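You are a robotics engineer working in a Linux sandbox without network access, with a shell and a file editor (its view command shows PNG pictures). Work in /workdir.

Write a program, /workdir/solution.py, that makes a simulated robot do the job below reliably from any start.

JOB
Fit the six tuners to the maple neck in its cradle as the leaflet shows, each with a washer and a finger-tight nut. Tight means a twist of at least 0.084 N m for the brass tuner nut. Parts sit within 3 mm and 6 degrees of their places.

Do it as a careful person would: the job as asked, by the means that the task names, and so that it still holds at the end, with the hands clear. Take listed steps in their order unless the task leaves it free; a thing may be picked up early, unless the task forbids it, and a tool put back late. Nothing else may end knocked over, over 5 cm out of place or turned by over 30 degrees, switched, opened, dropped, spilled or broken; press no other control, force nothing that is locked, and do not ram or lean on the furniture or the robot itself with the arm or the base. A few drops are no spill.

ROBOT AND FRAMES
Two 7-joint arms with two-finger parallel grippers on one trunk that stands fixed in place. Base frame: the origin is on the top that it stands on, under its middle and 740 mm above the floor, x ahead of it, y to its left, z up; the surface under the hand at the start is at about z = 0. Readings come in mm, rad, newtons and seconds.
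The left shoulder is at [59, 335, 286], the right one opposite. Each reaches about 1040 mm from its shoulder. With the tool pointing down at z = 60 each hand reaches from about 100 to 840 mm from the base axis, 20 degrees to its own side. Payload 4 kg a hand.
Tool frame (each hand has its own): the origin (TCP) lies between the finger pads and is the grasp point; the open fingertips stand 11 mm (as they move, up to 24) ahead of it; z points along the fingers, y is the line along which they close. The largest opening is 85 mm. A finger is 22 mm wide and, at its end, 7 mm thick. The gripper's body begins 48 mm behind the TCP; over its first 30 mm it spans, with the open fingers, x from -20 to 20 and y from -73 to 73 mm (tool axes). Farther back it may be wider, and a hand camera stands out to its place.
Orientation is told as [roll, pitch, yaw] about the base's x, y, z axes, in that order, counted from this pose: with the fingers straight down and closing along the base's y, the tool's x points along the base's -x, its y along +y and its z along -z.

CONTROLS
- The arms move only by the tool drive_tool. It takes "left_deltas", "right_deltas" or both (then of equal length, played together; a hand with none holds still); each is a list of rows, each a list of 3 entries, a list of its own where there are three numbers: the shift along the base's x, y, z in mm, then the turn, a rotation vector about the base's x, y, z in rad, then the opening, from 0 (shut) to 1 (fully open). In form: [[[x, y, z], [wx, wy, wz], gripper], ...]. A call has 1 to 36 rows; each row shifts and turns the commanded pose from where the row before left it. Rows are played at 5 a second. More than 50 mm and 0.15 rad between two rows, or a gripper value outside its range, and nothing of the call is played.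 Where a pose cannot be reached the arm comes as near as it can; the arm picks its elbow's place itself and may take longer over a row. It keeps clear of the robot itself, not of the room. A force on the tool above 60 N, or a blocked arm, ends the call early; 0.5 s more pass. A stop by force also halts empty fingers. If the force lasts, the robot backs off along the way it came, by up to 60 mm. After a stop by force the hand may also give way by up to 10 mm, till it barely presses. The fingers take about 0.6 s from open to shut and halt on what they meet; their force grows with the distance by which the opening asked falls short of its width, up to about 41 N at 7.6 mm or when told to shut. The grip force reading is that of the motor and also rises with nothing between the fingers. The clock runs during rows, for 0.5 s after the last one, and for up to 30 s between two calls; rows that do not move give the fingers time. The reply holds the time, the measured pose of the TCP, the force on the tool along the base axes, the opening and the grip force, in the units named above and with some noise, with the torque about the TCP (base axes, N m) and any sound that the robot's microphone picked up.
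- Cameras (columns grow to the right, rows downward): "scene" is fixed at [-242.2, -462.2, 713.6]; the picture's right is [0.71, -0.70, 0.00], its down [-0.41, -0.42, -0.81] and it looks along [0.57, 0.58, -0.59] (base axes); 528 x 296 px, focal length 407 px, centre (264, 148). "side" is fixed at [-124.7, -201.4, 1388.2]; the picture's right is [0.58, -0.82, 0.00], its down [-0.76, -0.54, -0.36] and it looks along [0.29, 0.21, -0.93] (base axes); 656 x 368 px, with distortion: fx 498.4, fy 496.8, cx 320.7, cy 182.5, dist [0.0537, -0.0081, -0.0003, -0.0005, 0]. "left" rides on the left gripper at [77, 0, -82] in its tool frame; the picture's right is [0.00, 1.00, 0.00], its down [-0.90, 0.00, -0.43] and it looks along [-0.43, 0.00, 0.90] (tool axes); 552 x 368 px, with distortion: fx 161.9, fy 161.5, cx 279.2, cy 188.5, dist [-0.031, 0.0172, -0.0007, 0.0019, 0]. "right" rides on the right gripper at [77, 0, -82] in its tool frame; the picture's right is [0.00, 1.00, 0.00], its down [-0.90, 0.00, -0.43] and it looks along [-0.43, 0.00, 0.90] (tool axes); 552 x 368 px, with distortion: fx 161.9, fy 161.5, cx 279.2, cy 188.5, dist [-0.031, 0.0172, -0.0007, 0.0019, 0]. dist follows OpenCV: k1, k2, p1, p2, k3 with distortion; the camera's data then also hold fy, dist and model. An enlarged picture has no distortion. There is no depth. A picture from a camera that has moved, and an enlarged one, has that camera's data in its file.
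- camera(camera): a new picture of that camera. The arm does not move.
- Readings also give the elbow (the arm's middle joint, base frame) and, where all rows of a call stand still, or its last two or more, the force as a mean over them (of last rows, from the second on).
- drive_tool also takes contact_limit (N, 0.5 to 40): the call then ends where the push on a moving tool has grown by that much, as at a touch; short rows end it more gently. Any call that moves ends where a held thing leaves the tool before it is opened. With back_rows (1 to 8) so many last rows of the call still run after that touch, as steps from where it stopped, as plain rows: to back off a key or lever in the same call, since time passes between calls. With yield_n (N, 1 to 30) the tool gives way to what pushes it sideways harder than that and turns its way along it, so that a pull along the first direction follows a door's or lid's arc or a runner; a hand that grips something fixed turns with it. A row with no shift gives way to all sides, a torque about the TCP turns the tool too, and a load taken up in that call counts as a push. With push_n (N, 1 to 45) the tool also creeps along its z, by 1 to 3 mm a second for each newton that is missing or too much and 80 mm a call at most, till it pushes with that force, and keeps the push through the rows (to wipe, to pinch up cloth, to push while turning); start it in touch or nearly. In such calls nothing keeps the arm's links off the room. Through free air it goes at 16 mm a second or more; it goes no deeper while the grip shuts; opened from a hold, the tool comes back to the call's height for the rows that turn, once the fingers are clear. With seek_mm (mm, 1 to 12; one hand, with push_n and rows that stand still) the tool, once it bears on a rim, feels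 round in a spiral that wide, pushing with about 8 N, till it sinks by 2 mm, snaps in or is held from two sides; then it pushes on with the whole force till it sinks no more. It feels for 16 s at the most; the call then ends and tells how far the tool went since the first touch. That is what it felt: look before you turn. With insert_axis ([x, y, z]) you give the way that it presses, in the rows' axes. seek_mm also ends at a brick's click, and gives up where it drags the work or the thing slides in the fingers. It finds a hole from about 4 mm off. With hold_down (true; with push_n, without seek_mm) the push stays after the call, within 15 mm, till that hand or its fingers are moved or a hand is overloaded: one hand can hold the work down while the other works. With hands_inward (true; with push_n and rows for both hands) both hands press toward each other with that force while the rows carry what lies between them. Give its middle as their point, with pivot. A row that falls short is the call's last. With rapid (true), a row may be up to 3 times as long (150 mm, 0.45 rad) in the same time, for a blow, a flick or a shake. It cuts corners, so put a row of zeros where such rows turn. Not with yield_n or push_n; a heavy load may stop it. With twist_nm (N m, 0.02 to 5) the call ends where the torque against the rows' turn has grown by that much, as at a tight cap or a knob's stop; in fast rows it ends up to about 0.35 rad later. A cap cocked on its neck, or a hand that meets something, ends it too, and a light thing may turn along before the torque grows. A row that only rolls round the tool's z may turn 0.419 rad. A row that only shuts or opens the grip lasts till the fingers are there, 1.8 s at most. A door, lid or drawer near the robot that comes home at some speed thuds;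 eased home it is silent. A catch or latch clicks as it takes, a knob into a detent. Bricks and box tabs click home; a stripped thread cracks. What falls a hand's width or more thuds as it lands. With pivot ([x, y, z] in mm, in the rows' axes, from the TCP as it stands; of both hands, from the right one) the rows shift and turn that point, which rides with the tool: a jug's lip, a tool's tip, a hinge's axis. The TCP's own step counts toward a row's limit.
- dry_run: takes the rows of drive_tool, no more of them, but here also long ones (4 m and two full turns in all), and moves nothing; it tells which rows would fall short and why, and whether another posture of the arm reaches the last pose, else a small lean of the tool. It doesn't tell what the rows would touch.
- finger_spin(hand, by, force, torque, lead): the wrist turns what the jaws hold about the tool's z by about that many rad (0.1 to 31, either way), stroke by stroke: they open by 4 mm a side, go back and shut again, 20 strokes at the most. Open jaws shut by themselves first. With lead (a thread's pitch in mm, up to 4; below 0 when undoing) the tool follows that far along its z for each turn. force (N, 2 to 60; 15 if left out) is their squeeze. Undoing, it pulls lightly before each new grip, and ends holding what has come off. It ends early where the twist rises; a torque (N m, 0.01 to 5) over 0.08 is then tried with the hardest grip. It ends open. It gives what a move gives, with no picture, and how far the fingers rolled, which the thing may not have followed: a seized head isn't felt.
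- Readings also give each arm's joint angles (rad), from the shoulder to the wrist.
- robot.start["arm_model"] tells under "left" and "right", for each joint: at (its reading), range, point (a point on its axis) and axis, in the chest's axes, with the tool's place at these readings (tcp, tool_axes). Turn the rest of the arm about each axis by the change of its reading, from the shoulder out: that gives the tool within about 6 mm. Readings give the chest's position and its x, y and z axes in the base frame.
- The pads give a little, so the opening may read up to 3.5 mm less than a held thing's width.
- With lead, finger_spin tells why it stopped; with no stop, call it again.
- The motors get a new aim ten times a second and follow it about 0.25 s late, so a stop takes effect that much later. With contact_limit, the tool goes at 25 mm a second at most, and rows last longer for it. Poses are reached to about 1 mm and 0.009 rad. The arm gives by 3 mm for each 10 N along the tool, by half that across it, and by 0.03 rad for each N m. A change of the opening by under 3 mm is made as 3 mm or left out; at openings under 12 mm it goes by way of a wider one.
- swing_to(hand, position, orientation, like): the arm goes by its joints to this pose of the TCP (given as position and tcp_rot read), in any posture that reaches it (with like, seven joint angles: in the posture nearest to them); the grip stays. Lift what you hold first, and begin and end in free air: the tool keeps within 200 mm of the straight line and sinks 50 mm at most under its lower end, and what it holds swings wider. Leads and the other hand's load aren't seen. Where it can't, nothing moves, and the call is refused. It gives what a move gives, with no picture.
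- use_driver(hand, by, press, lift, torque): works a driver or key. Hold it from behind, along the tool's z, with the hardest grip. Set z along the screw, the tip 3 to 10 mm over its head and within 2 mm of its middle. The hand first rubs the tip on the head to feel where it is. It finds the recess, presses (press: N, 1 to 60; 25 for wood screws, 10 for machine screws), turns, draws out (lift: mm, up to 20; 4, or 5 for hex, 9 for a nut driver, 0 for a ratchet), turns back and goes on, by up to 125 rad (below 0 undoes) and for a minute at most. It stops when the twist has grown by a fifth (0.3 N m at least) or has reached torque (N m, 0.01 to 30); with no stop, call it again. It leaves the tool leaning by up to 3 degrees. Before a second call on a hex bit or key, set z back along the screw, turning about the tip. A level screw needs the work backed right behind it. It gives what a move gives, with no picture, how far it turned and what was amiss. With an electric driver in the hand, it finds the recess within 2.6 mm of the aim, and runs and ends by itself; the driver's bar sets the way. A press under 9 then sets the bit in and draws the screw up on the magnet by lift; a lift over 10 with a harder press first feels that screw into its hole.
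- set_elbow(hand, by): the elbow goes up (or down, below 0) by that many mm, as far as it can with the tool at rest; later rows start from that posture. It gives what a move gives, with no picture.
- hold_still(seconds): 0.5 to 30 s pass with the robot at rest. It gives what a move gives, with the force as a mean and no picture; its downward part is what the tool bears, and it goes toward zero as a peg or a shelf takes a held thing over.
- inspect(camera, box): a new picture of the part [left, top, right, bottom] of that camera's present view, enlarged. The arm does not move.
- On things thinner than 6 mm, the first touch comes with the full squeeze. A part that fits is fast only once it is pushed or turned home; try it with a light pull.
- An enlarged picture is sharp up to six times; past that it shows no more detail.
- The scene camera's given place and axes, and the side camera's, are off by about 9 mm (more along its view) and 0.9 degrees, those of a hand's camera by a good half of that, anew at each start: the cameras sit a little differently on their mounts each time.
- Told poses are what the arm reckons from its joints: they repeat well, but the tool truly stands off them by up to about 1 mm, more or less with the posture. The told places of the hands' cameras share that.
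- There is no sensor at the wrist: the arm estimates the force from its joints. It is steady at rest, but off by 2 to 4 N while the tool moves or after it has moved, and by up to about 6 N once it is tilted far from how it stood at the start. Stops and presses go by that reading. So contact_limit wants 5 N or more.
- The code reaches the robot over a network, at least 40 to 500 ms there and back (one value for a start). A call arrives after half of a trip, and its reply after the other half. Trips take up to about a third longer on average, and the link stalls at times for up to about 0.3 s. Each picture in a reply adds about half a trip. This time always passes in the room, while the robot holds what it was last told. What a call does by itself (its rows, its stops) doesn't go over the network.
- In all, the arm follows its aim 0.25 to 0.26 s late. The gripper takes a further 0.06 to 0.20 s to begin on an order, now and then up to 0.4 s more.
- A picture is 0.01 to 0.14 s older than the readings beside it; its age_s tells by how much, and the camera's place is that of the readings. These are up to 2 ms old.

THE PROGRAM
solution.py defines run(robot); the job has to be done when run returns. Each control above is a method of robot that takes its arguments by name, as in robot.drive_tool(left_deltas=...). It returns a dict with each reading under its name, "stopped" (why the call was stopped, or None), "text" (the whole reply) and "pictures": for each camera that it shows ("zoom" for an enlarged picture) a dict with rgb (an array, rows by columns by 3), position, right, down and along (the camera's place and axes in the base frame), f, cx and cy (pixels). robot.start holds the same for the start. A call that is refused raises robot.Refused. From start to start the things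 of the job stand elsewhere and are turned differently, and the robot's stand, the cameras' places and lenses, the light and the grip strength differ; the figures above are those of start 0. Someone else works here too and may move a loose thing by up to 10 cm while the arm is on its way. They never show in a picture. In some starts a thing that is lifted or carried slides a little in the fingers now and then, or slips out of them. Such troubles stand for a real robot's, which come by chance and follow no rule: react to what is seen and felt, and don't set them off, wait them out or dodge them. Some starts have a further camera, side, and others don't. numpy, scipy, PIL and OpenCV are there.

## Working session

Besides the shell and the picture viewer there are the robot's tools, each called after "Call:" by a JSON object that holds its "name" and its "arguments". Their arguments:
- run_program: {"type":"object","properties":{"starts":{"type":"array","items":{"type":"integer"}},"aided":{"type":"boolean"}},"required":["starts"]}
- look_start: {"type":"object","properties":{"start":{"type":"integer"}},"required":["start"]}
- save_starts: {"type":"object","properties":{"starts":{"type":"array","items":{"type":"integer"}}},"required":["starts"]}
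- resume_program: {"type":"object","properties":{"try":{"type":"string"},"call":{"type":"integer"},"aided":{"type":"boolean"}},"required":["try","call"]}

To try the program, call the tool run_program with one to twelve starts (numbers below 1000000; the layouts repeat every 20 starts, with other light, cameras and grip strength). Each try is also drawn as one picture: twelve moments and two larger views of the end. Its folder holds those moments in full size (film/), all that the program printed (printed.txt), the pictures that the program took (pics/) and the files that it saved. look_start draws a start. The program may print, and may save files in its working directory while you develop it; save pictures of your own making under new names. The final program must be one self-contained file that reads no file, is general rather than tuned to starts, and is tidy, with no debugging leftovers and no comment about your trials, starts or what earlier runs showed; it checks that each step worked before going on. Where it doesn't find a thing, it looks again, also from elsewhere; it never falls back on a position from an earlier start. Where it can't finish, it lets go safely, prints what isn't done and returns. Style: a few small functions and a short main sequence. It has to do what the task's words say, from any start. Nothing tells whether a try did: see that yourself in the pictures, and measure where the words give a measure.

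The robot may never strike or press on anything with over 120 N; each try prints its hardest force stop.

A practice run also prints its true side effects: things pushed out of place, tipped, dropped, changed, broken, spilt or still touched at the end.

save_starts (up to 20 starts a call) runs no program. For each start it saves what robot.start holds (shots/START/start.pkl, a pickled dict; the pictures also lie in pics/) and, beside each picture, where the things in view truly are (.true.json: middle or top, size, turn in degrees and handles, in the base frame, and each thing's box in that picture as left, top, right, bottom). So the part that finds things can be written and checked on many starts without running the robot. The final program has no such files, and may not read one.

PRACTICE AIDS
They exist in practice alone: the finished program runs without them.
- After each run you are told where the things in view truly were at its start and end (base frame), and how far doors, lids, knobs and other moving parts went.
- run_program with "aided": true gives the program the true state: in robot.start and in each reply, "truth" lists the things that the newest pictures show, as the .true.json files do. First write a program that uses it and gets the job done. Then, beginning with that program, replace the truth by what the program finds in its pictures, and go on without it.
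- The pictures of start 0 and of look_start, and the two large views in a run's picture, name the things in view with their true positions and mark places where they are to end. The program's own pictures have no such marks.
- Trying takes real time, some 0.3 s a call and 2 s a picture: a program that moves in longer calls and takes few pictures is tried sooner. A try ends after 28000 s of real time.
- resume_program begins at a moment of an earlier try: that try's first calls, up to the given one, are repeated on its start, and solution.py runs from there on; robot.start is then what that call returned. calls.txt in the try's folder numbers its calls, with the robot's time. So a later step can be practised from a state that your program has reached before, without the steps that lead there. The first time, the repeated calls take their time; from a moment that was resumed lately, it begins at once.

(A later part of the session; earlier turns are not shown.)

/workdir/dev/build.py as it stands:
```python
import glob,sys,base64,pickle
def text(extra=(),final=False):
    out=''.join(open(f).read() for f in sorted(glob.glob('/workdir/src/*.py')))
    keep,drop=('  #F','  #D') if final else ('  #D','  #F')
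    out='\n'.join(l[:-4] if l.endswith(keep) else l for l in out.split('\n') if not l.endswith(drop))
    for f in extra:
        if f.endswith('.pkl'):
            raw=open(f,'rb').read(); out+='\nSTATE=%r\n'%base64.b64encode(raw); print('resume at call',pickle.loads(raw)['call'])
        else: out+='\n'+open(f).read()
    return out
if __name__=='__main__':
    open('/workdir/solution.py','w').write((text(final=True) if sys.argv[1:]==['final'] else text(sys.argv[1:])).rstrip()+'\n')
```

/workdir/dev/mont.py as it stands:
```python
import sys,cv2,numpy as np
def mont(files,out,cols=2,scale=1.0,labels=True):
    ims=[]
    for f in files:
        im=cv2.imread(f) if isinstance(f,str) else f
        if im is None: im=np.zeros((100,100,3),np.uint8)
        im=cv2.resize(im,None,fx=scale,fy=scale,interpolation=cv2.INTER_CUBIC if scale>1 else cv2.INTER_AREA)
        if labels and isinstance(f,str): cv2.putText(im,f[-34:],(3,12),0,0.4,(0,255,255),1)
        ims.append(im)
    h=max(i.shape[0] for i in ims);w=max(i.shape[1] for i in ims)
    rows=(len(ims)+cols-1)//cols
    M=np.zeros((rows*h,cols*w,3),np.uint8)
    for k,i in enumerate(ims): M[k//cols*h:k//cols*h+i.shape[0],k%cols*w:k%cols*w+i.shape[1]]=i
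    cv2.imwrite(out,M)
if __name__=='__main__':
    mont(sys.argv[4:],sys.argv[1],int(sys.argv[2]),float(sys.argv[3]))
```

```bash
cd /workdir; cat src/h_neck.py src/i_rings.py
```

```text
# ---------------------------------------------------------------- the neck

NECK_LIFT = 105.  # with the headstock's face this high, the neck clears the posts even if it sags
IN_HANDS = np.array([2, 2, 2, .01, .01, .01])


def neck_grip(y, heading, tilt):
    width, depth = (74, 12.5) if y > -90 else (48, 6)
    return tool((0, y, 11 * abs(np.sin(tilt * DEG)) - depth), heading * DEG, tilt * DEG, width)


HEAD_GRIPS = [neck_grip(-21, -90, tilt) for tilt in range(-15, 16, 5)] + [
    neck_grip(y, -90, tilt) for y in range(-110, -201, -30) for tilt in range(20, 36, 5)]
HEEL_GRIPS = [neck_grip(y, heading, tilt)
              for y in range(-440, -279, 40) for heading in (90, -90) for tilt in range(-24, 25, 12)]


def lifted(neck):
    return moved(neck, UP * (NECK_LIFT - neck[2, 3]))


def cradled(nest):
    """The neck's pose in the cradle."""
    return nest @ pose(0, 1.5, 19.5)


def plan_neck(bench):
    """A grip for each hand, with which both can take the neck all the way."""
    stops = [bench.neck, *straight(lifted(bench.neck), lifted(cradled(bench.nest)), 60), cradled(bench.nest)]

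    def cost(grips):
        head, heel = grips
        return (heel[1, 3] - 2 * head[1, 3]) / 100 + 2 * abs(tilt_of(head)) + 3 * abs(tilt_of(heel))

    def works(grips):
        head, heel = (place(grip, HULL[:, :3]) for grip in grips)
        if (norm(head[:, None] - heel, axis=2) - HULL[:, 3:] - HULL[:, 3]).min() < 45:
            return False
        return not any(arm.strain(stop @ grip) for stop in stops for arm, grip in zip(bench.arms, grips))

    grips = cheapest(itertools.product(HEAD_GRIPS, HEEL_GRIPS), cost, works)
    if grips is None:
        raise Trouble('the neck is out of reach')
    return grips


def carry(bench, neck, goal, stride=25., **options):
    """Moves both hands so that the neck between them goes from its pose to goal."""
    way = straight(neck, goal, stride)
    return bench.drive({arm: [step @ inv(neck) @ arm.aim for step in way] for arm in bench.arms}, **options)


def both_grip(bench, opening):
    for arm in bench.arms:
        arm.opening = opening
    bench.drive({arm: [arm.aim] for arm in bench.arms})


def sight_neck(bench):
    """Finds the neck afresh. It may have been moved, or dropped onto something."""
    left, guess = bench.left, pose(*bench.neck[:2, 3], 14.5)
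    head = find_again(bench, 'neck', head_shape, [moved(guess, UP * z) for z in range(0, 61, 15)], 200)
    views = [look(left, place(head, (0, y, 0)), 200, 330, 0.) for y in (-20, -160)]
    head = find(views[0], head_shape, [head]).pose
    level = fit(views, neck_shape, pose(*head[:2, 3], 15, yaw_of(head)), ON_MAT)
    askew = max((fit(views, neck_shape, head @ pose(roll=slope), FREELY, 2.5) for slope in np.arange(-2, 3) * .04),
                key=score_of)
    print('neck %.2f' % level.score, six(level.pose), '%.2f' % askew.score, six(askew.pose))  #D
    bench.neck = level.pose if level.score > askew.score - .1 else askew.pose


def aim_at_posts(bench, grip):
    """Looks at the nest as the left hand will stand over it; gives the neck's goal."""
    left = bench.use(bench.left)
    left.travel(lifted(cradled(bench.nest)) @ grip)
    nest = find(left.view(bench.nest[:3, 3], 170), nest_shape, [bench.nest])
    print('   nest %.2f' % nest.score, six(inv(bench.nest) @ nest.pose))  #D
    return cradled(nest.pose if nest.score > .35 else bench.nest)


def take_neck(bench, grips):
    """Grips the neck with both hands; gives its pose in the left one."""
    left, hands = bench.left, dict(zip(bench.arms, grips))
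    for arm, grip in hands.items():
        arm.opening = FULL
        arm.travel(moved(bench.neck @ grip, UP * 45))
    seen = find(left.view(place(bench.neck, (0, -20, 0)), 170), head_shape, [bench.neck])
    print('   neck near %.2f' % seen.score, six(inv(bench.neck) @ seen.pose))  #D
    if seen.score < .5:
        raise Trouble('the neck is not where it was')
    for arm, grip in hands.items():
        arm.move(moved(seen.pose @ grip, UP * 30))
    bench.shift(hands, UP * -30, 5, contact_limit=10)
    if max(arm.miss(seen.pose @ grip) for arm, grip in hands.items()) > 4:
        raise Trouble('the fingers met something beside the neck')
    held = inv(left.pose) @ seen.pose
    both_grip(bench, 0)
    print('   widths', left.width, bench.right.width)  #D
    if not all(38 < arm.width < 80 for arm in hands):
        raise Trouble('the fingers missed the neck')
    return held


def lower_neck(bench, held, goal):
    """Lowers the held neck over the posts; tells whether it went all the way."""
    left, stages = bench.left, (NECK_LIFT - goal[2, 3], 46, 20, -4)
    for height, stop in zip(stages, stages[1:]):
        view = left.view(place(goal, (0, 0, height)), 150)
        seen = max((find(view, head_shape, [moved(left.pose @ held, UP * -sag)], 9, IN_HANDS) for sag in (0, 7, 14)),
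                   key=score_of)
        print('   in hand %.2f' % seen.score, six(inv(left.pose @ held) @ seen.pose))  #D
        if seen.score < .4:
            raise Trouble('the neck has slid in the fingers')
        held, begin = inv(left.pose) @ seen.pose, moved(goal, UP * min(height - 3, (seen.pose - goal)[2, 3]))
        carry(bench, left.aim @ held, begin)
        carry(bench, begin, moved(goal, UP * stop), 1.5, contact_limit=12)
        print('   down', six(inv(goal) @ left.pose @ held))  #D
        if (left.pose @ held - goal)[2, 3] > max(stop, 0) + 2.5:
            carry(bench, left.aim @ held, lifted(left.aim @ held), 5)
            return False
    return True


def move_neck(bench, rest):
    """Takes the neck to the cradle; if it does not go over the posts, back to its rest on the mat."""
    sight_neck(bench)
    left, grips = bench.left, plan_neck(bench)
    print('   grips', tsix(grips[0]), tsix(grips[1]))  #D
    goal = aim_at_posts(bench, grips[0])
    held = take_neck(bench, grips)
    try:
        carry(bench, left.aim @ held, lifted(left.aim @ held))
        carry(bench, left.aim @ held, lifted(goal))
        if not any(lower_neck(bench, held, goal @ pose(*nudge)) for nudge in NUDGES[:5]):
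            carry(bench, left.aim @ held, lifted(rest))
            raise Trouble('the neck does not go over the posts')
    finally:
        bench.neck = moved(goal, (left.pose @ held - goal)[:3, 3] * [1, 1, 0])
    both_grip(bench, FULL)
    bench.shift(bench.arms, UP * 60)


def is_cradled(bench):
    goal = cradled(bench.nest)
    bench.left.opening = FULL
    view = look(bench.left, goal[:3, 3], 150, 170)
    seen = find(view, posts_shape, [goal], 9, IN_HANDS)
    outline = fit([view], outline_shape, seen.pose, NEARLY)
    print('   set %.2f %.2f' % (seen.score, outline.score), six(inv(goal) @ seen.pose))  #D
    if min(seen.score, outline.score) < .45 or norm((outline.pose - goal)[:3, 3]) > 4:
        return False
    bench.neck = moved(goal, (seen.pose - goal)[:3, 3])
    return True


def fit_neck(bench):
    rest = bench.neck
    for _ in range(5):
        succeeds(move_neck, bench, rest)
        if is_cradled(bench):
            return
        if apart(bench.neck, bench.nest) > 120:
            fit_tuners(bench)
    raise Trouble('the neck cannot be brought into the cradle')


# ---------------------------------------------------------------- washers and nuts

TILTS = np.array([0, 4, -4, 8, -8, 12, -12, 16, -16, 21, -21]) * DEG
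# Heights are those of the top face. A ring is let go at release above the headstock and slides on to
# seat, or as much as play above that; hover above release, it is well clear of the post.
Kind = namedtuple('Kind', 'name shape size thickness peg seat release hover play least grips')
WASHERS = Kind('washer', washer_shape, size=16, thickness=1.6, peg=-21, seat=1.6, release=5.4, hover=29, play=2,
               least=.3, grips=[tool((0, 0, -4.5), heading, tilt, 16) for heading in HEADINGS[::4] for tilt in TILTS])
NUTS = Kind('nut', nut_shape, size=13, thickness=6, peg=21, seat=7.6, release=14, hover=26, play=11,
            least=.36, grips=[tool((0, 0, -5.5), heading, tilt, 13) for heading in HEADINGS[::4] for tilt in TILTS])
JUTTING = WASHERS._replace(  # a washer that juts over a corner, with its x pointing inward
    hover=20, grips=[pose(.8, 0, -1.6, 0, tilt * DEG) @ tool((-11, 0, -4.4), heading, 0, 16)
                     for tilt in range(0, 37, 6) for heading in (np.pi, 0)])
IN_FINGERS = np.array([2, 1, .3, .03, .01, .003])
ON_POST = np.array([.5, .5, 1, .2, 0, 0])


def pegs(bench, kind):
    return [bench.rack @ pose(kind.peg, y, kind.thickness - WASHERS.thickness) for y in range(-100, 101, 40)]


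def foot_of(neck, hole):
    """The place where a post leaves the headstock."""
    return pose(*place(neck, (*hole, 0)))


def all_round(frames):
    return [frame @ pose(yaw=heading) for frame in frames for heading in HEADINGS]


def shift_of(view, shape, frame):
    """How far off its known pose a picture shows a thing; not at all if it does not show it."""
    seen = find(view, shape, [frame], 4)
    print('   neck %.2f' % seen.score, six(inv(frame) @ seen.pose)[:3])  #D
    return (seen.pose - frame)[:3, 3] * (seen.score > .25)


def sight_on_post(arm, kind, hole):
    """A look at the washer or nut on a post."""
    view = arm.view(place(arm.bench.neck, (*hole, 8)), 90)
    foot = moved(foot_of(arm.bench.neck, hole), shift_of(view, posts_shape, arm.bench.neck))
    heights, turns = ((0, 2.5, 5, 7.5), (0, 20, 40)) if kind is NUTS else ((0, 4, 8), (0,))
    seen = max((fit([view], kind.shape, foot @ pose(0, 0, kind.seat + z, turn * DEG), ON_POST, 1)
                for z in heights for turn in turns), key=score_of)
    print('   %s on post %.2f' % (kind.name, seen.score), six(inv(foot @ pose(z=kind.seat)) @ seen.pose)[:4])  #D
    return seen, seen.pose[2, 3] - foot[2, 3] - kind.seat


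def take_ring(arm, kind, ring, grip):
    """Picks a washer or a nut up; gives its pose in the hand."""
    arm.opening = kind.size + 11
    arm.bench.use(arm).travel(moved(ring @ grip, UP * 22))
    seen = find(arm.view(ring[:3, 3], 70), kind.shape, [ring], 9, ON_MAT)
    print('   pick %.2f' % seen.score, six(inv(ring) @ seen.pose)[:4])  #D
    if seen.score < .3:
        raise Trouble(f'a {kind.name} is not where it was')
    goal = seen.pose @ grip
    arm.move(moved(goal, UP * 12))
    arm.feel(goal)
    arm.grip(0)
    while kind is JUTTING and 16.3 < arm.width < 22 and norm((goal - arm.aim)[:3, 3]) < 3:  # they met the corner
        print('   corner', arm.width)  #D
        back = moved(arm.aim, (15.2 - arm.width) / 2 * ring[:3, 0])
        arm.grip(kind.size + 8)
        arm.move(back)
        arm.grip(0)
    held = inv(arm.pose) @ seen.pose
    print('   width', arm.width, six(inv(grip) @ inv(held))[:3])  #D
    if abs(arm.width - kind.size) > 3.5:
        raise Trouble(f'the fingers missed a {kind.name}')
    return held


def put_ring(arm, kind, held, goal, landmark):
    """Lowers a held washer or nut to goal and lets go. The landmark (shape, pose) is for taking aim."""
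    arm.travel(moved(goal @ inv(held), UP * kind.hover))
    for nudge in NUDGES[:5]:
        view = arm.view(place(goal, (0, 0, 15)), 110)
        seen = find(view, kind.shape, [arm.pose @ held], 6, IN_FINGERS)
        print('   in hand %.2f' % seen.score, six(inv(arm.pose @ held) @ seen.pose)[:3])  #D
        if seen.score < .4:
            raise Trouble(f'a {kind.name} has slid in the fingers')
        held = inv(arm.pose) @ seen.pose
        aim = moved(goal, shift_of(view, *landmark)) @ pose(*nudge) @ inv(held)
        arm.move(moved(aim, UP * (kind.hover - 10)))
        short = arm.feel(aim)
        print('   short %.1f' % short)  #D
        if short < 4.5:
            arm.grip(kind.size + 8)
            arm.rise(25)
            return
        arm.move(moved(aim, UP * kind.hover))
    raise Trouble(f'a {kind.name} does not go over its post')


def plan_ring(bench, kind, ring, goals):
    chosen = plan(bench, ring, kind.grips, all_round(goals))
    if not chosen:
        raise Trouble(f'a {kind.name} is out of reach')
    print(kind.name, chosen[0].side, tsix(chosen[1])[3:5], six(chosen[2])[:4], bench.robot.n, bench.readings['t'])  #D
    return chosen


def fit_ring(bench, kind, ring, hole, spares):
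    ring = make_ready(bench, kind, ring, spares)
    arm, grip, goal = plan_ring(bench, kind, ring, [foot_of(bench.neck, hole) @ pose(z=kind.release)])
    put_ring(arm, kind, take_ring(arm, kind, ring, grip), goal, (posts_shape, bench.neck))
    if not is_on_post(arm, kind, hole):
        raise Trouble(f'a {kind.name} is not to be seen on its post')


def is_on_post(arm, kind, hole):
    seen, gap = sight_on_post(arm, kind, hole)
    return seen.score > kind.least and gap < kind.play


def look_at_post(bench, hole):
    """Brings the left hand's camera to where it has a clear view of a post."""
    arm, foot = bench.left, foot_of(bench.neck, hole)
    stands = [foot @ tool((0, 0, 30), heading, tilt) for tilt in TILTS for heading in HEADINGS]
    stand = cheapest(stands, lambda stand: abs(tilt_of(stand)) + .1 * np.cos(arm.polar(stand)[3]), arm.may_reach)
    if stand is None:
        raise Trouble('a post cannot be looked at')
    arm.opening = 40
    bench.use(arm).travel(stand)
    return arm


def fit_rings(bench, kind):
    """Brings a washer, or a nut, onto each post."""
    bare, spares = list(HOLES), pegs(bench, kind)
    for _ in range(14):
        if succeeds(fit_ring, bench, kind, spares.pop(0), bare[0], spares):
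            bare.pop(0)
        else:
            near = bench.latest.aim[:3, 3]
            bare = [hole for hole in bare if not is_on_post(look_at_post(bench, hole), kind, hole)]
            if len(spares) < len(bare):
                spares.insert(0, find_stray(bench, kind, near, spares))
        if not bare:
            return
    raise Trouble(f'a {kind.name} cannot be brought onto its post')


def fit_washers(bench):
    bench.rack = find_again(bench, 'rack', rack_shape, [bench.rack], 330)
    fit_rings(bench, WASHERS)
```

```bash
cd /workdir; cat src/j_strays.py src/k_tighten.py src/m_main.py
```

```text
# ---------------------------------------------------------------- dropped washers and nuts
# A flat washer is too thin to be pinched, so it is first dragged till it juts over a corner of
# the top that it lies on. A top is given by its corners, counterclockwise.

Corner = namedtuple('Corner', 'pose spread')  # x points inward, and each edge is spread off x by that angle
ANY_HEIGHT = np.array([2, 2, 6, .1, 0, 0])
SLIDING = np.array([2, 2, 0, .02, 0, 0])
FINGERS = np.array([(x, y, z) for x in (-11, -4, 4, 11) for y in (-6.7, 0, 6.7) for z in (23.7, 14, 4)]
                   + list(itertools.product((-9, 0, 9), (-14, 14), (4, -10))))  # points on the shut fingers
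HOOKS = [pose(0, 0, 0, heading, 14 * DEG, roll * DEG) @ tool((-9.5, 5 * np.sign(roll), 0), 0, 0, 0)
         for heading in HEADINGS for roll in (14, -14, 25, -25)]  # a corner of the shut fingers is at the origin


def find_stray(bench, kind, near, spares):
    """Looks for a washer or a nut that is not where it should be; a nut that stands is pushed over."""
    known = spares + [foot_of(bench.neck, hole) for hole in HOLES] + ([] if kind is NUTS else pegs(bench, NUTS))
    rests = [(kind.shape, z, 60, ANY_HEIGHT) for z in (4, 19, 42)] + [(standing_nut_shape, 13, 180, ON_MAT)] * (kind is NUTS)

    def is_new(seen):
        in_the_open = seen.shape is kind.shape or bench.gaps([seen.pose[:3, 3] - UP * 8])[0] > 5
        return in_the_open and all(apart(seen.pose, ring) > 9 for ring in known)

    def spot(views, point, reach):
        found = []
        for shape, z, span, spread in rests:
            level = pose(*point[:2], z)
            matches = search(views[0], [(shape, guess) for guess in turned(level, range(0, span, 10))], level, reach, 20)
            found += [fit(views, shape, match.pose, spread) for match in list(filter(is_new, matches))[:6]]
        return distinct(filter(is_new, found), .57, 12)

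    for _ in range(4):
        stray = hunt(bench, near, spot, 90)
        if stray.shape is kind.shape:
            return stray.pose
        tip_over(bench, stray.pose)
        near = stray.pose[:3, 3]
    raise Trouble('a nut stays on its edge')


def tip_over(bench, nut):
    """Pushes a standing nut over with the shut fingers, toward where there is more room."""
    start = max((side @ pose(-19) for side in turned(nut, (0, 180))),
                key=lambda start: bench.gaps(place(start, [(-10, 0, 0), (40, 0, 0)])).min())
    pushes = [tool((0, 0, -4), heading, tilt, 0) for heading in HEADINGS[::6] for tilt in TILTS]
    chosen = plan(bench, start, pushes, [start @ pose(17)])
    if not chosen:
        raise Trouble('a nut is out of reach')
    arm, push, goal = chosen
    print('tip over', six(nut), arm.side, tsix(push)[3:5])  #D
    bench.use(arm).grip(0)
    arm.travel(moved(start @ push, UP * 25))
    if arm.feel(start @ push) < 2:
        arm.feel(goal @ push)
    arm.rise(40)


def rectangle(frame, low, high):
    return place(frame, [(x[0], y[1], high[2]) for x, y in ((low, low), (high, low), (high, high), (low, high))])


def inward_normals(top):
    along = np.roll(top, -1, 0) - top
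    return np.cross(UP, along / norm(along, axis=1, keepdims=True))


def depth_in(top, points):
    """How far points lie inside a top's outline."""
    return (points @ inward_normals(top).T - (top * inward_normals(top)).sum(1)).min(-1)


def top_under(bench, point):
    """The top of the neck or of the board that a thing at point lies on, or None."""
    tops = [place(bench.neck, [(x, y, 0) for x, y in HEAD]), rectangle(bench.neck, *NECK[1]),
            rectangle(bench.rack, *RACK[0]), rectangle(bench.nest, *CRADLE[0])]
    return next((top for top in tops if depth_in(top, point) > -1 and top[0, 2] < point[2] + 7), None)


def find_table(bench):
    """The table's top, as far as it belongs to this job; it is found by its near left corner."""
    guess, shape = pose(-120, bench.nest[1, 3] + 435, 0, -45 * DEG), corner_shape(45 * DEG, (2, 80))
    bench.left.opening = FULL
    for heading in LOOKS:
        view = look(bench.left, place(guess, (40, 0, 0)), 200, 330, heading)
        seen = find(view, shape, turned(guess, range(-4, 5, 2)), 90, SLIDING)
        print('   table %.2f' % seen.score, six(seen.pose))  #D
        if seen.score > .3:
            return rectangle(seen.pose @ pose(yaw=45 * DEG), (0, -3000, 0), (800, 0, 0))
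    raise Trouble('the corner of the table is not to be seen')


def corners_of(bench, top, goals):
    """The corners of a top from which a jutting washer can be taken to one of the goals."""
    normals, corners = inward_normals(top), []
    for point, before, after in zip(top, np.roll(normals, 1, 0), normals):
        x, y, _ = before + after
        corner = Corner(pose(*point, np.arctan2(y, x)), np.arccos(-before @ after) / 2)
        room = bench.gaps(place(corner.pose, [(-4, -15, 0), (-4, 15, 0)]), point[2] + 2).min()
        if corner.spread < 1 and room > 11.5 and any(
                arm.may_reach(corner.pose @ pose(6) @ grip) and any(arm.may_reach(goal @ grip) for goal in goals)
                for arm in bench.arms for grip in JUTTING.grips):
            corners.append(corner)
    return corners


def route_to_corner(bench, top, start, corners):
    """Points along a roomy way over a top, from start to just short of one of the corners; and that corner."""
    stops = np.array([start] + [corner.pose[:3, 3] for corner in corners])[:, :2]
    ticks = [np.arange(low - 260, high + 260, 4) for low, high in zip(stops.min(0), stops.max(0))]
    grid = np.array(list(itertools.product(*ticks, start[2:])))
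    cells = KDTree(grid[depth_in(top, grid) > 9])
    room = np.minimum(bench.gaps(cells.data + UP, start[2] + 2), depth_in(top, cells.data) + 6)
    toll = 1 + (30 / np.maximum(room - 5, .5)) ** 2
    graph = cells.sparse_distance_matrix(cells, 9.5, output_type='coo_matrix')
    graph.data *= toll[graph.row] + toll[graph.col]
    ends = cells.query([place(corner.pose, (14, 0, 0)) for corner in corners])[1]
    _, onward, _ = dijkstra(graph, indices=ends, min_only=True, return_predecessors=True)
    route = [cells.query(start)[1]]
    while onward[route[-1]] >= 0:
        route.append(onward[route[-1]])
    return np.array([start, *cells.data[route[1:]]]), corners[list(ends).index(route[-1])]


def hook_for(bench, route, hooks):
    """The arm and the hook that can follow a route the farthest, and that part of the route."""
    options = []
    for hook in hooks:
        points = route[:, None] + place(hook, FINGERS)
        room = bench.gaps(points.reshape(-1, 3), route[0, 2] + 2).reshape(len(route), -1).min(1)
        for arm in bench.arms:
            hitches = (i for i, point in enumerate(route) if room[i] < .5 or not arm.may_reach(moved(hook, point)))
            part = route[:next(hitches, None)]
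            if len(part) > 1:
                drawn = np.diff(part, axis=0)  # a hook holds best toward where it leans
                worth = norm(drawn, axis=1).sum() - drawn.sum(0) @ hook[:3, 2]
                options.append((worth * min(room[:len(part)].min(), 4), arm, hook, part))
    for _, arm, hook, part in sorted(options, key=lambda option: -option[0]):
        if arm.reaches(moved(hook, part[0]), then=[moved(hook, point) for point in part[1:]]):
            print('   hook', arm.side, tsix(hook)[3:], len(part), len(route), part[-1])  #D
            return arm, hook, part
    raise Trouble('a washer is out of reach')


def sight_flat(arm, hook, point):
    """Looks at a flat washer near point from over its hook; gives the picture and where the washer is."""
    arm.bench.use(arm).grip(40)
    arm.travel(moved(hook, point + UP * 38))
    view = arm.view(point, 90)
    seen = find(view, washer_shape, [pose(*point + UP * WASHERS.thickness)], 12, ON_MAT)
    print('   flat %.2f' % seen.score, seen.pose[:3, 3] - point)  #D
    if seen.score < .3:
        raise Trouble('a washer is not where it was')
    return view, seen.pose[:3, 3] - UP * WASHERS.thickness


def drag(arm, hook, route):
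    """Hooks the washer at the start of a route and draws it along; gives where the hook ends."""
    arm.grip(0)
    arm.move(moved(hook, route[0] + UP * 8))
    short = arm.feel(moved(hook, route[0] - UP * 4), 6)
    if short < 6.5:
        arm.drive([moved(hook, point + UP * (short - 6)) for point in route], contact_limit=15)
    end = np.r_[(arm.pose - hook)[:2, 3], route[0, 2]]
    print('   dragged %.1f' % short, end - route[-1], arm.reading('force'))  #D
    arm.drive([moved(arm.aim, UP * 4), moved(arm.aim, UP * 8), moved(arm.aim, UP * 38)])
    return end


def jut_out(bench, point, corner):
    """Draws a washer that is near a corner on, till it juts over on both sides; gives its pose."""
    width = 8 / np.tan(corner.spread)  # this far in, the corner is as wide as the washer
    arm, hook, _ = hook_for(bench, np.array([point, corner.pose[:3, 3]]), HOOKS)
    lag, spare, end = np.zeros(3), 4., None
    for _ in range(7):
        view, point = sight_flat(arm, hook, point)
        seen = find(view, corner_shape(corner.spread, (12, 28)), [corner.pose], 6, SLIDING)
        inside, aside, _ = place(inv(seen.pose), point)
        print('   corner %.2f inside %.1f aside %.1f' % (seen.score, inside, aside), six(inv(corner.pose) @ seen.pose))  #D
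        if inside < width - .6 and abs(aside) < 1.6:
            return seen.pose @ pose(inside, aside, WASHERS.thickness)
        if end is not None and norm(end - point) < 5.5:
            lag, spare = end - point, max(spare - 3, 0)
        goal = place(seen.pose, (width / 2 + 2 + spare, 0, 0))
        end = drag(arm, hook, np.linspace(point, goal, 8) + lag)
        point = end - lag
    raise Trouble('a washer does not get to a corner')


def bring_to_corner(bench, point, goals):
    top = top_under(bench, point)
    top = find_table(bench) if top is None else top
    point, corners, hooks = np.r_[point[:2], top[0, 2]], corners_of(bench, top, goals), HOOKS
    for _ in range(16 if corners else 0):
        route, corner = route_to_corner(bench, top, point, corners)
        if apart(pose(*point), corner.pose) < 22:
            return jut_out(bench, point, corner)
        arm, hook, route = hook_for(bench, route, hooks)
        _, route[0] = sight_flat(arm, hook, point)
        _, point = sight_flat(arm, hook, drag(arm, hook, route))
        stuck = norm(point - route[0]) < 3
        hooks = [other for other in hooks if norm(turn_between(other, hook)) > .3] if stuck else HOOKS
    raise Trouble('a washer does not get to a corner')


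def put_back(bench, point, empty):
    """Returns a flat washer to one of the empty pegs; gives that peg."""
    washer = bring_to_corner(bench, point, all_round(empty))
    arm, grip, goal = plan_ring(bench, JUTTING, washer, empty)
    neighbour = min(pegs(bench, NUTS), key=lambda nut: apart(nut, goal))
    put_ring(arm, JUTTING, take_ring(arm, JUTTING, washer, grip), goal, (nut_shape, neighbour))
    return min(empty, key=lambda peg: apart(peg, goal))


def make_ready(bench, kind, ring, spares):
    """Sees to it that a washer or a nut can be gripped; gives its pose."""
    for peg in pegs(bench, kind):
        if apart(ring, peg) < 3:
            return moved(ring, (peg - ring)[:3, 3])
    if kind is WASHERS:
        empty = [peg for peg in pegs(bench, kind) if all(apart(peg, spare) > 9 for spare in spares)]
        return put_back(bench, ring[:3, 3], empty)
    top = top_under(bench, ring[:3, 3])
    return moved(ring, UP * ((0 if top is None else top[0, 2]) + kind.thickness - ring[2, 3]))


# ---------------------------------------------------------------- tightening

SIXTH = 60 * DEG
PITCH = 1.


class Spanner:
    """A hand that works a nut. It swings clockwise about the post, from its start through its stroke."""

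    def __init__(self, arm, seat, heading, tilt, stroke):
        self.arm, self.seat, self.stroke, self.angle = arm, seat, stroke, 0.
        self.start = tool((0, 0, -4.8), heading, tilt, NUTS.size)

    def at(self, angle, sink=0.):
        return self.seat @ pose(z=-sink, yaw=-angle) @ self.start

    def way(self, a, b, sink=0.):
        shares = np.linspace(0, 1, int(abs(b - a) / .4) + 2)[1:]
        return [self.at(a + share * (b - a), share * sink) for share in shares]

    def fits(self):
        way = self.way(0, self.stroke)
        return not any(map(self.arm.strain, way)) and self.arm.reaches(self.at(0), then=way)

    def rise(self):
        self.arm.opening = NUTS.size + 8
        self.arm.bench.use(self.arm).travel(self.at(self.angle, -25))

    def straddle(self, nut):
        """Goes down with the open jaws square to the nut's flats."""
        self.angle = (yaw_of(self.start) - yaw_of(nut)) % SIXTH
        self.arm.move(self.at(self.angle, -18))
        if self.arm.feel(self.at(self.angle)) > 2.5:
            raise Trouble('the jaws do not go down round a nut')

    def turn(self, by, opening):
        """Turns the nut on, as far as the stroke allows; gives the jaws' width."""
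        end = min(self.angle + by, self.stroke)
        way = self.way(self.angle, end, .3 + PITCH * (end - self.angle) / (2 * np.pi))
        self.arm.opening, self.angle = opening, end
        if self.arm.drive([self.arm.aim] + way, rapid=True, twist_nm=.9):
            raise Trouble('the hand is held up at a nut')
        print('     stroke', self.arm.width, self.arm.reading('finger_force'), self.arm.reading('torque')[2], '%.1f' % (self.arm.pose - self.at(end))[2, 3])  #D
        return self.arm.width

    def back(self):
        """Opens and swings back by whole sixths, to the next pair of flats."""
        begin = (self.angle + 1e-6) % SIXTH
        self.arm.opening = NUTS.size + 8
        self.arm.drive([self.arm.aim] + self.way(self.angle, begin), rapid=True)
        self.arm.settle(self.at(begin))
        self.angle = begin

    def run_down(self, turns):
        """Spins the nut with a light grip, by so many turns or till the jaws slip on it."""
        for _ in range(int(turns * 2 * np.pi / self.stroke) + 1):
            width = self.turn(self.stroke, NUTS.size - 3)
            self.back()
            if abs(width - NUTS.size) > .9:
                return

    def snug(self):
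        """Turns on with the full grip. The nut is tight once its corners force the jaws apart."""
        narrowest = np.inf
        for _ in range(8):
            if self.angle > self.stroke - .01:
                self.back()
                narrowest = np.inf
            if narrowest == np.inf:
                self.arm.grip(0)
                narrowest = self.arm.width
            width = self.turn(20 * DEG, 0)
            if narrowest > NUTS.size - 1.5 and width > narrowest + .9:
                return True
            narrowest = min(narrowest, width)
        return False


def spanner_for(bench, seat):
    """The most upright hand that can work a nut, with its longest stroke."""
    for tilt, sixths, arm, heading in itertools.product(TILTS, (4, 3, 2, 1), bench.arms, HEADINGS):
        spanner = Spanner(arm, seat, heading, tilt, sixths * SIXTH)
        if not arm.strain(spanner.at(0)) and spanner.fits():
            return spanner
    raise Trouble('a nut is out of reach')


def tighten(bench, hole):
    spanner = spanner_for(bench, foot_of(bench.neck, hole) @ pose(z=NUTS.seat))
    print('  tighten', spanner.arm.side, tsix(spanner.start)[3:5], round(spanner.stroke / DEG))  #D
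    tight = False
    for _ in range(8):
        spanner.rise()
        nut, gap = sight_on_post(spanner.arm, NUTS, hole)
        if tight and gap < 1.5:
            return
        spanner.seat = pose(*nut.pose[:2, 3], spanner.seat[2, 3])
        spanner.straddle(nut.pose)
        if gap > 1.2:
            spanner.run_down(gap / PITCH)
        else:
            tight = spanner.snug()
            spanner.arm.grip(NUTS.size + 8)
    raise Trouble('a nut does not get tight')


def fit_nuts(bench):
    fit_rings(bench, NUTS)


def tighten_nuts(bench):
    for hole in HOLES:
        if not any(succeeds(tighten, bench, hole) for _ in range(3)):
            raise Trouble('a nut cannot be tightened')


# ---------------------------------------------------------------- the job

def get_ready(bench):
    for arm in bench.arms[::-1]:
        for distance in (330, 400, 470):
            arm.park(distance)
            if arm.calibrate():
                break
        else:
            raise Trouble(f'the {arm.side} camera does not show the fingers')
    survey(bench)


def run(robot):
    bench = Bench(robot)
    steps = [('finding the parts', get_ready), ('the tuners', fit_tuners), ('the neck', fit_neck),
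             ('the washers', fit_washers), ('the nuts', fit_nuts), ('tightening the nuts', tighten_nuts)]
    while steps and succeeds(steps[0][1], bench):
        save(bench, steps[0][1].__name__)  #D
        steps.pop(0)
    for arm in bench.arms:
        with suppress(Trouble):
            arm.park()
    print('Not done: ' + ', '.join(name for name, _ in steps) if steps else 'All six tuners are fitted.')
```

```bash
cd /workdir; cat dev/droptuner.py; for s in 0 8 17; do echo "=== $s"; grep -v "^   \(pick\|in hand\|short\|width\|set\)" runs/044_start$s/log.txt | cut -c1-170 | head -40; done
```

```text
# lets tuners and the neck fall on purpose on their way
TD=[0,1,0,1,0,0,1]; ND=[1]; _seat=seat_tuner; _carry=carry; NC=[0]
def truths(b,name): return [(d['centre'],d['tilt']) for d in b.readings.get('truth',[]) if name in d['name']]
def seat_tuner(arm,shape,held,pocket):
    b=arm.bench
    if TD and TD.pop(0):
        rng=np.random.default_rng(int(b.nest[0,3]*1000)+b.robot.n)
        path=arm.way(arm.aim,moved(pocket@inv(held),UP*12))[:36]
        rows=arm.rows(path); k=rng.integers(1,len(rows)); rows=rows[:k+3]
        for r in rows[k:]: r[2]=40/85
        b.readings=b.robot.drive_tool(**{arm.side+'_deltas':rows}); arm.opening=40; arm.aim=arm.pose
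        raise Trouble('dropped on purpose at %s'%place(inv(b.nest),path[k][:3,3]).round())
    _seat(arm,shape,held,pocket)
def carry(b,neck,goal,stride=25.,**o):
    if ND and apart(neck,goal)>100 and ND.pop(0):
        rng=np.random.default_rng(int(b.nest[0,3]*1000)+b.robot.n)
        way=straight(neck,goal,25); k=rng.integers(len(way)//3,len(way)); _carry(b,neck,way[k]); arm=b.arms[rng.integers(2)]
        arm.grip(85)
        raise Trouble('neck dropped on purpose by %s at %s'%(arm.side,place(inv(b.nest),way[k][:3,3]).round()))
    return _carry(b,neck,goal,stride,**o)
_hunt=hunt
def hunt(b,near,spot,size):
    save(b,'lost%d'%b.robot.n); r=_hunt(b,near,spot,size); m=middle_of(r)
    print('stray',place(inv(b.nest),m)[:2].round(),m.round(),[t for t in truths(b,'side tuner') if norm(np.subtract(t[0],m)[:2])<30]); return r
def main(robot):
    b=Bench(robot)
    for step in (get_ready,fit_tuners,fit_neck):
        if not succeeds(step,b): print('Not done',step.__name__); return
        save(b,step.__name__)
    print('All done')
=== 0
saved get_ready call 46
count: nest 0.83 [] 6
tuner [313.26 317.44   0.   -46.18] right [180.  -0.] [228.08 254.51  14.     0.04]
#61 drive_tool {'right_deltas': 9} t 155.4 ('r', [245.3, 268.0, 112.3], [-0.003, 0.0, 2.976], 'F', [0.6, 0.2, 0.4], 'T', [0.19, 0.06, 0.22], 'w', 0.0, 29.6) ['stopped in 
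Setback: a part slipped out of the fingers.
# 61 155.4
count: nest 0.81 [] 5
saved lost71 call 72
   hunt 0.52 [273.28 280.76  20.79 163.51 -15.76 110.96]
   hunt 0.48 [ 380.68  209.62    8.8     0.    -90.   -178.  ]
UNWIND [-3.06, 1.372, -2.48, 2.381, 0.552, 1.759, 0.614]
    [-1.805, 0.658, -0.878, 1.382, 0.504, 1.496, -0.405] 0.47347865334815603
    [-1.588, 0.536, -0.426, 1.391, 0.246, 1.429, -0.199] 0.4749284787638089
    [-1.379, 0.4, 0.026, 1.401, -0.012, 1.347, 0.007] 0.407534058402073
   hunt 0.50 [165.17 379.54  15.1  -83.37 -74.79 177.47]
   hunt 0.50 [446.78 142.18   9.   -90.11   0.    90.  ]
   hunt 0.49 [-115.58    4.98   15.28    0.98   -3.87 -107.03]
UNWIND [-1.223, -0.672, -2.065, 1.597, -0.621, 1.25, -0.726]
    [-1.599, 0.466, -0.344, 1.389, 0.168, 1.354, -0.141] 0.3554095988699551
    [-1.374, 0.401, 0.033, 1.398, -0.014, 1.353, 0.01] 0.2532601687816269
#193 drive_tool {'left_deltas': 36} t 664.7 ('l', [9.2, 82.6, 200.6], [0.0, 0.005, 2.676], 'F', [0.8, 0.2, 2.7], 'T', [0.08, 0.2, 0.09], 'w', 85.1, 0.2) ["left hand out o
UNWIND [0.532, 0.176, -1.363, 2.203, 0.227, 0.913, -1.566]
    [-1.881, 0.747, -1.1, 1.37, 0.639, 1.571, -0.517] 0.3443442424418132
    [-1.703, 0.632, -0.709, 1.377, 0.415, 1.497, -0.333] 0.8401444251123299
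    [-1.531, 0.517, -0.326, 1.388, 0.194, 1.426, -0.152] 0.530369785674372
    [-1.375, 0.401, 0.026, 1.398, -0.009, 1.354, 0.005] 0.6655049723389396
   hunt 0.56 [ 166.04 -174.75   12.66    1.48   -6.5    89.83]
#228 drive_tool {'left_deltas': 36} t 845.6 ('l', [25.1, 72.2, 200.0], [-0.004, 0.003, 2.693], 'F', [-0.8, -1.3, 0.4], 'T', [0.15, -0.08, 0.07], 'w', 85.1, 0.1) ["left ha
UNWIND [0.66, 0.138, -1.129, 2.185, 0.162, 0.906, -1.44]
    [-1.372, 0.4, 0.037, 1.4, -0.014, 1.353, 0.01] 0.2532601687816269
#235 drive_tool {'left_deltas': 29} t 893.6 ('l', [18.2, 73.5, 217.0], [-0.004, 0.005, 2.487], 'F', [1.3, 0.3, 0.1], 'T', [-0.01, 0.25, -0.03], 'w', 85.1, 0.1) ["left han
#240 drive_tool {'left_deltas': 28} t 927.4 ('l', [26.2, 6.9, 200.3], [0.0, 0.0, -2.974], 'F', [0.6, -0.3, 1.4], 'T', [-0.15, 0.29, 0.19], 'w', 85.1, 0.0) ["left hand out
UNWIND [0.909, 0.307, -0.942, 2.019, 0.302, 0.96, -2.175]
    [-1.37, 0.401, 0.04, 1.396, -0.017, 1.354, 0.016] 0.618293822519162
#247 drive_tool {'left_deltas': 19} t 974.9 ('l', [24.2, 11.7, 208.7], [-0.004, 0.005, -3.053], 'F', [0.2, 1.6, 0.2], 'T', [-0.35, 0.27, 0.08], 'w', 85.1, 0.0) ["left han
   hunt 0.51 [-15.35 734.38   8.8    0.   -90.   174.04]
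   hunt 0.54 [ 457.52 -168.21   29.84  -89.86   -5.83   78.7 ]
   hunt 0.50 [452.53 -58.06  12.84 -91.58  -6.49  90.4 ]
   hunt 0.48 [ 454.69 -149.39   13.16   93.27   -6.47  -90.59]
   hunt 0.50 [ 242.38 -239.76    8.8     0.    -90.    -85.71]
=== 8
UNWIND [1.028, -0.25, 2.033, 1.991, 0.255, 1.052, -0.244]
    [0.726, -0.408, 1.831, 1.414, 0.384, 1.381, -0.291] 0.39052739005370274
    [0.318, -0.236, 1.494, 1.408, 0.291, 1.372, -0.222] 1.124147269504734
    [-0.159, -0.072, 1.087, 1.407, 0.206, 1.361, -0.152] 0.609773504894224
    [-0.503, 0.089, 0.799, 1.401, 0.129, 1.363, -0.098] 0.6405897961555876
    [-0.967, 0.241, 0.374, 1.403, 0.073, 1.353, -0.058] 0.7458297667875571
    [-1.374, 0.403, 0.037, 1.395, -0.016, 1.356, 0.014] 0.5358066755180395
UNWIND [-0.45, 0.325, -2.063, 2.115, 0.197, 1.435, -0.415]
    [-1.878, 0.812, -1.194, 1.389, 0.723, 1.623, -0.56] 0.5985471562548181
    [-1.714, 0.691, -0.812, 1.391, 0.497, 1.548, -0.386] 0.26017994578115977
    [-1.531, 0.543, -0.368, 1.396, 0.232, 1.447, -0.178] 0.5234875944985913
    [-1.375, 0.4, 0.033, 1.4, -0.012, 1.353, 0.012] 0.4243679476457697
UNWIND [-2.512, -0.325, -0.375, 2.197, -0.122, 1.255, 0.36]
    [-1.6, 0.457, -0.335, 1.396, 0.159, 1.351, -0.127] 0.7000573371244057
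    [-1.379, 0.4, 0.026, 1.398, -0.012, 1.351, 0.012] 0.3967093525168443
saved get_ready call 71
count: nest 0.81 [] 6
tuner [ 336.49  287.41    0.   -132.12] right [-135.    0.] [183.97 254.18  14.   179.72]
#93 dry  17: the arm would meet the other arm; short by 23.0 mm and 
UNWIND [0.941, 1.101, -1.026, 1.178, 0.906, 1.312, 2.026]
    [-1.047, 0.436, -0.178, 1.379, 0.077, 1.337, -0.068] 0.3501983563884768
    [-0.552, 0.426, -0.133, 1.388, 0.058, 1.335, -0.054] 0.45289222236676213
    [-0.068, 0.422, -0.103, 1.388, 0.042, 1.34, -0.04] 0.5479171949599532
    [0.412, 0.415, -0.089, 1.391, 0.044, 1.344, -0.038] 0.5689812975403133
    [0.897, 0.408, -0.054, 1.395, 0.021, 1.347, -0.019] 0.9382334435607409
    [1.391, 0.401, -0.009, 1.396, 0.005, 1.354, -0.007] 0.4258568200563428
#104 dry  14: the arm would meet the other arm; short by 27.0 mm and 
#105 dry  13: the arm would meet the other arm; short by 17.0 mm and 
#106 dry  12: the arm would meet the robot's body; short by 15.0 mm a
#107 dry  12: the arm would meet the other arm; short by 4.0 mm and 0
#108 dry  13: the arm would meet the other arm; short by 45.0 mm and 
tuner [118.46 182.51   0.   123.5 ] right [90. -0.] [184.17 296.18  14.   179.72]
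Setback: dropped on purpose at [-22.   1.  92.].
# 116 329.0
UNWIND [-0.133, -0.031, 0.852, 2.199, 0.023, 0.955, -0.002]
    [-0.361, 0.529, 0.815, 1.415, -0.386, 1.407, 0.34] 0.47935766695183074
    [0.079, 0.496, 0.609, 1.415, -0.283, 1.384, 0.248] 1.1427353872804524
    [0.503, 0.463, 0.379, 1.405, -0.175, 1.377, 0.152] 0.5515757749547711
    [0.918, 0.431, 0.143, 1.401, -0.07, 1.361, 0.058] 0.31152124904928286
    [1.389, 0.4, -0.017, 1.401, 0.012, 1.347, -0.007] 0.6706669305431777
=== 17
saved get_ready call 43
count: nest 0.82 [] 6
tuner [279.46 459.88  -0.    22.  ] left [180.  -0.] [229.18 505.06  14.    -0.  ]
tuner [287.77 641.64  -0.    22.1 ] left [180.  -0.] [229.18 547.06  14.    -0.  ]
Setback: dropped on purpose at [23.  1. 67.].
# 68 137.3
count: nest 0.79 [(-1, -1)] 4
saved lost73 call 74
   hunt 0.65 [ 204.05  569.16   10.44  -65.23   -0.23 -100.  ]
   hunt 0.51 [ 263.42  614.75   10.09 -179.99  -80.   -177.84]
   hunt 0.56 [166.55 464.28  10.78  92.1  -80.   177.89]
   hunt 0.60 [ 400.64  446.98   10.21  -91.94  -80.   -179.75]
   hunt 0.51 [382.71 338.43   8.8    0.   -90.   179.67]
   hunt 0.63 [435.29 447.58  10.29 -84.05 -80.   177.17]
   hunt 0.49 [447.13 399.09  14.16 -89.57  -2.22  83.71]
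UNWIND [0.862, -0.834, 2.222, 1.25, 0.644, 1.358, 2.443]
    [0.859, -0.34, 2.091, 1.414, 0.241, 1.333, -0.175] 0.5161414016712673
    [0.426, -0.192, 1.695, 1.412, 0.19, 1.332, -0.136] 0.3411428566394941
    [-0.038, -0.031, 1.285, 1.407, 0.119, 1.335, -0.082] 0.8278193798803493
    [-0.469, 0.112, 0.874, 1.405, 0.084, 1.342, -0.059] 0.510072444934674
    [-0.927, 0.258, 0.45, 1.401, 0.033, 1.347, -0.019] 0.815245034976253
    [-1.374, 0.4, 0.035, 1.4, -0.012, 1.349, 0.014] 0.46342167879272317
   hunt 0.57 [447.71 372.19   9.   -89.63   0.    90.  ]
   hunt 0.52 [448.9  277.53   9.   -89.25   0.    90.  ]
   hunt 0.51 [ 452.42  223.76   10.87 -179.86  -80.   -178.32]
   hunt 0.49 [451.83 335.04  26.07 -90.71  -2.99  93.04]
   hunt 0.50 [ 258.92   78.81   27.75  170.86  -82.07 -168.49]
   hunt 0.49 [325.8  982.29   8.8    0.   -90.    -0.25]
   hunt 0.53 [   5.35  986.8     9.96  -11.9   -80.   -175.66]
   hunt 0.49 [380.86 206.43   8.8    0.   -90.   177.78]
   hunt 0.53 [-16.44 986.46   8.8    0.   -90.   172.84]
   hunt 0.59 [450.73 159.58   9.    90.53   0.   -90.  ]
   hunt 0.58 [450.84 159.25  12.9  -90.31  -6.49  90.26]
   hunt 0.54 [449.45 229.37  12.69 -91.24   0.4   84.86]
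   hunt 0.53 [451.95  99.    12.93  92.99  -6.48 -90.56]
   hunt 0.48 [ 456.53  159.23   26.03 -157.47  -77.09  157.97]
   hunt 0.61 [ 162.66    8.37   27.4    54.83  -82.18 -145.75]
   hunt 0.52 [167.59   9.52   9.     2.5    0.   -90.  ]
   hunt 0.49 [380.31  45.92   8.8    0.   -90.   179.59]
   hunt 0.49 [390.23 -19.14  10.56   2.46   0.43 -99.99]
```

```bash
cd /workdir; cat dev/hooks.py dev/show.py dev/core.py | cut -c1-200; ls runs/044_start0
```

```text
# ---- dev hooks
import pickle, time, sys
np.set_printoptions(precision=2,suppress=True,linewidth=170)
LOG=[]; T0=time.time()
def six(T):
    r,p,y=Rotation.from_matrix(T[:3,:3]).as_euler('xyz')/DEG
    return np.r_[T[:3,3],y,p,r]
def tsix(T): return six(T@FLIP)
class Spy:
    def __init__(s,robot): s.r=robot; s.start=robot.start; s.Refused=robot.Refused; s.n=0; s.calls=[]
    def __getattr__(s,name):
        def call(**kw):
            s.n+=1
            try: r=getattr(s.r,name)(**kw)
            except s.Refused as e: print(f'#{s.n} {name} REFUSED',e); raise
            s.calls.append((name,kw,{a:b for a,b in r.items() if a!='pictures'}))
            extra=[l for l in r['text'].split('\n') if not l.startswith(('left_','right_','chest','t:','left joints','right joints'))]
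            if name=='dry_run':
                if 'every row' not in r['text']: print(f'#{s.n} dry',r['text'].split('(row')[-1][:60])
            elif name!='inspect' and (VERBOSE or any('changed by as much' not in e for e in extra)):
                hs=[h for h in('left','right') if h+'_deltas' in kw or kw.get('hand')==h] or ['left','right']
                print(f'#{s.n} {name}',{k:(len(v) if 'deltas' in k else v) for k,v in kw.items()},'t',r.get('t'),*[(h[0],r[h+'_position'],r[h+'_tcp_rot'],'F',r[h+'_force'],'T',r[h+'_torque'],'w',r[h+'
            return r
        return call
VERBOSE=False
_view=Arm.view
def _v(self,point,size):
    v=_view(self,point,size); v.n=self.bench.robot.n; v.tool=self.pose; v.width=self.width; v.fits=[]
    LOG.append(dict(n=v.n,jpg=cv2.imencode('.png',np.round(np.exp(v.image)-20).astype('u1'))[1],camera=v.camera,f=v.focal,cx=v.centre[0]+.5,cy=v.centre[1]+.5,free=np.packbits(v.free,1),tool=v.tool,wid
Arm.view=_v
_fit=fit
def fit(views,shape,start,spread,*a,**k):
    s=_fit(views,shape,start,spread,*a,**k)
    for view in views:
      if hasattr(view,'fits') and s.score>.2*(len(view.fits)>3): view.fits.append((s.score,s.pose,shape(view.eye(s.pose)).astype('f4'),shape.__qualname__.split('.')[0],start))
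    return s
def dump(spy):
    out=LOG
    pickle.dump(out,open('views.pkl','wb'))
    pickle.dump([(n,k,{a:b for a,b in r.items() if a!='pictures'}) for n,k,r in spy.calls],open('calls.pkl','wb'))
main=run
def run(robot):
    import sys,io
    spy=Spy(robot); t=time.time(); OUT=sys.stdout; sys.stdout=BUF=io.StringIO()
    try: main(spy)
    except Exception:
        import traceback; print(' | '.join(l.strip().split(', in ')[-1] for l in traceback.format_exc().split('\n') if l.startswith('  File') or l[:1].strip()))
    dump(spy); sys.stdout=OUT; txt=BUF.getvalue(); open('log.txt','w').write(txt); print(*[l[:110] for l in txt.split("\n") if l[:2] in("Se","No","Al","Tr") and "purpose" not in l][-3:],sep='\n'); imp
import base64
def save(b,name):
    b.robot.hold_still(seconds=.5)
    st=dict(call=b.robot.n+BASE,nest=b.nest,neck=b.neck,rack=b.rack,seated=b.seated,leaflet=b.leaflet,extra=getattr(b,'extra',None),
        loose=[(t.score,t.pose,1 if t.shape is TUNERS[1] else -1) for t in b.loose],
        arms=[dict(side=a.side,model=a.model,joints=a.joints,home=a.home,shoulder=a.shoulder,mount=a.mount,aim=a.aim,opening=a.opening,outward=a.outward,lens={k:(v.shape if k=='rgb' else v) for k,v in
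    pickle.dump(st,open(f'state_{name}.pkl','wb')); print('saved',name,'call',st['call']); open('log.txt','w').write(sys.stdout.getvalue())
BASE=0
def restore(robot):
    global BASE
    st=pickle.loads(base64.b64decode(STATE)); BASE=st['call']
    b=Bench.__new__(Bench); b.robot=robot; b.readings=robot.start
    for k in('nest','neck','rack','seated','leaflet','extra'): setattr(b,k,st[k])
    b.loose=[Sighting(s,p,TUNERS[d]) for s,p,d in st['loose']]
    arms=[]
    for d in st['arms']:
        a=Arm.__new__(Arm); a.__dict__.update(OLD[d['side']]); a.__dict__.update(d); a.bench=b; a.lens['rgb']=np.zeros(a.lens['rgb'],'u1'); arms.append(a)
    b.left,b.right=b.arms=tuple(arms); b.latest=b.left
    return b
OLD={'left': {'model': {'at': [-0.23213, 0.25918, -0.73286, 1.68704, 0.18099, 1.26519, 2.60298], 'range': [[-3.05433, 3.05433], [-2.19911, 2.19911], [-3.05433, 3.05433], [0.03491, 2.53073], [-3.05433,
for _d in OLD.values(): _d['joints']=np.array(_d['joints']); _d['home']=np.array(_d['home'])
from core import *
# show.py RUN cols scale least [call numbers or a-b]
run=sys.argv[1]; sel=set()
for a in sys.argv[5:]:
    sel|=set(range(int(a.split('-')[0]),int(a.split('-')[-1])+1))
mont([overlay(v,float(sys.argv[4]),float(sys.argv[3])) for v in views(run) if not sel or v.n in sel],'/workdir/view/a.png',int(sys.argv[2]),1)
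import sys; sys.path.insert(0,'/workdir/dev')
import build as _b, pickle, json, glob, time
exec(compile(_b.text(),'solution','exec'),globals())
from mont import mont
np.set_printoptions(precision=2,suppress=True,linewidth=170)
def six(T):
    r,p,y=Rotation.from_matrix(T[:3,:3]).as_euler('xyz')/DEG
    return np.r_[T[:3,3],y,p,r]
def rgb(view): return np.clip(np.exp(view.image)-20,0,255).astype('u1')
def draw(view,sights,scale=1.5,text='',gamma=.8):
    im=(255*(rgb(view)[...,::-1]/255)**gamma).astype('u1')
    im=cv2.resize(im,None,fx=scale,fy=scale,interpolation=cv2.INTER_CUBIC)
    for s in sights:
        px=view.pixels(s.pose,s.shape(view.eye(s.pose)))[:,0]
        for u in px:
            if abs(u).max()<3000: cv2.circle(im,tuple(int(a) for a in ((u+.5)*scale-.5)*16),16,(0,0,255),-1,cv2.LINE_AA,4)
        u=px.mean(0)*scale
        if abs(u).max()<3000: cv2.putText(im,'%.2f'%s.score,(int(u[0]),int(u[1])),0,.45,(255,255,0),1)
    cv2.putText(im,text,(3,14),0,.45,(0,255,255),1)
    return im
def views(run):
    out=[]
    for d in pickle.load(open(f'/workdir/runs/{run}/views.pkl','rb')):
        if 'jpg' in d: d['rgb']=cv2.imdecode(d['jpg'],1)
        v=View(d,d['camera']); hide_hand(v,d['tool'],d['width']); v.n=d['n']; v.tool=d['tool']; v.width=d['width']; v.fits=d['fits']; out.append(v)
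    return out
def overlay(v,least=.3,scale=1.):
    S=[Sighting(s,p,(lambda e:lambda eye:e)(e)) for s,p,e,name,st in v.fits if s>least]
    im=draw(v,S,scale,'#%d'%v.n)
    c=cv2.findContours(cv2.resize(v.free,None,fx=scale,fy=scale,interpolation=0),cv2.RETR_LIST,cv2.CHAIN_APPROX_SIMPLE)[0]; cv2.drawContours(im,c,-1,(255,128,0),1)
    return im
def tsix(T): return six(T@FLIP)
calls.pkl
calls.txt
film
film.png
log.txt
pics
printed.txt
solution.py
state_get_ready.pkl
state_lost71.pkl
views.pkl
```

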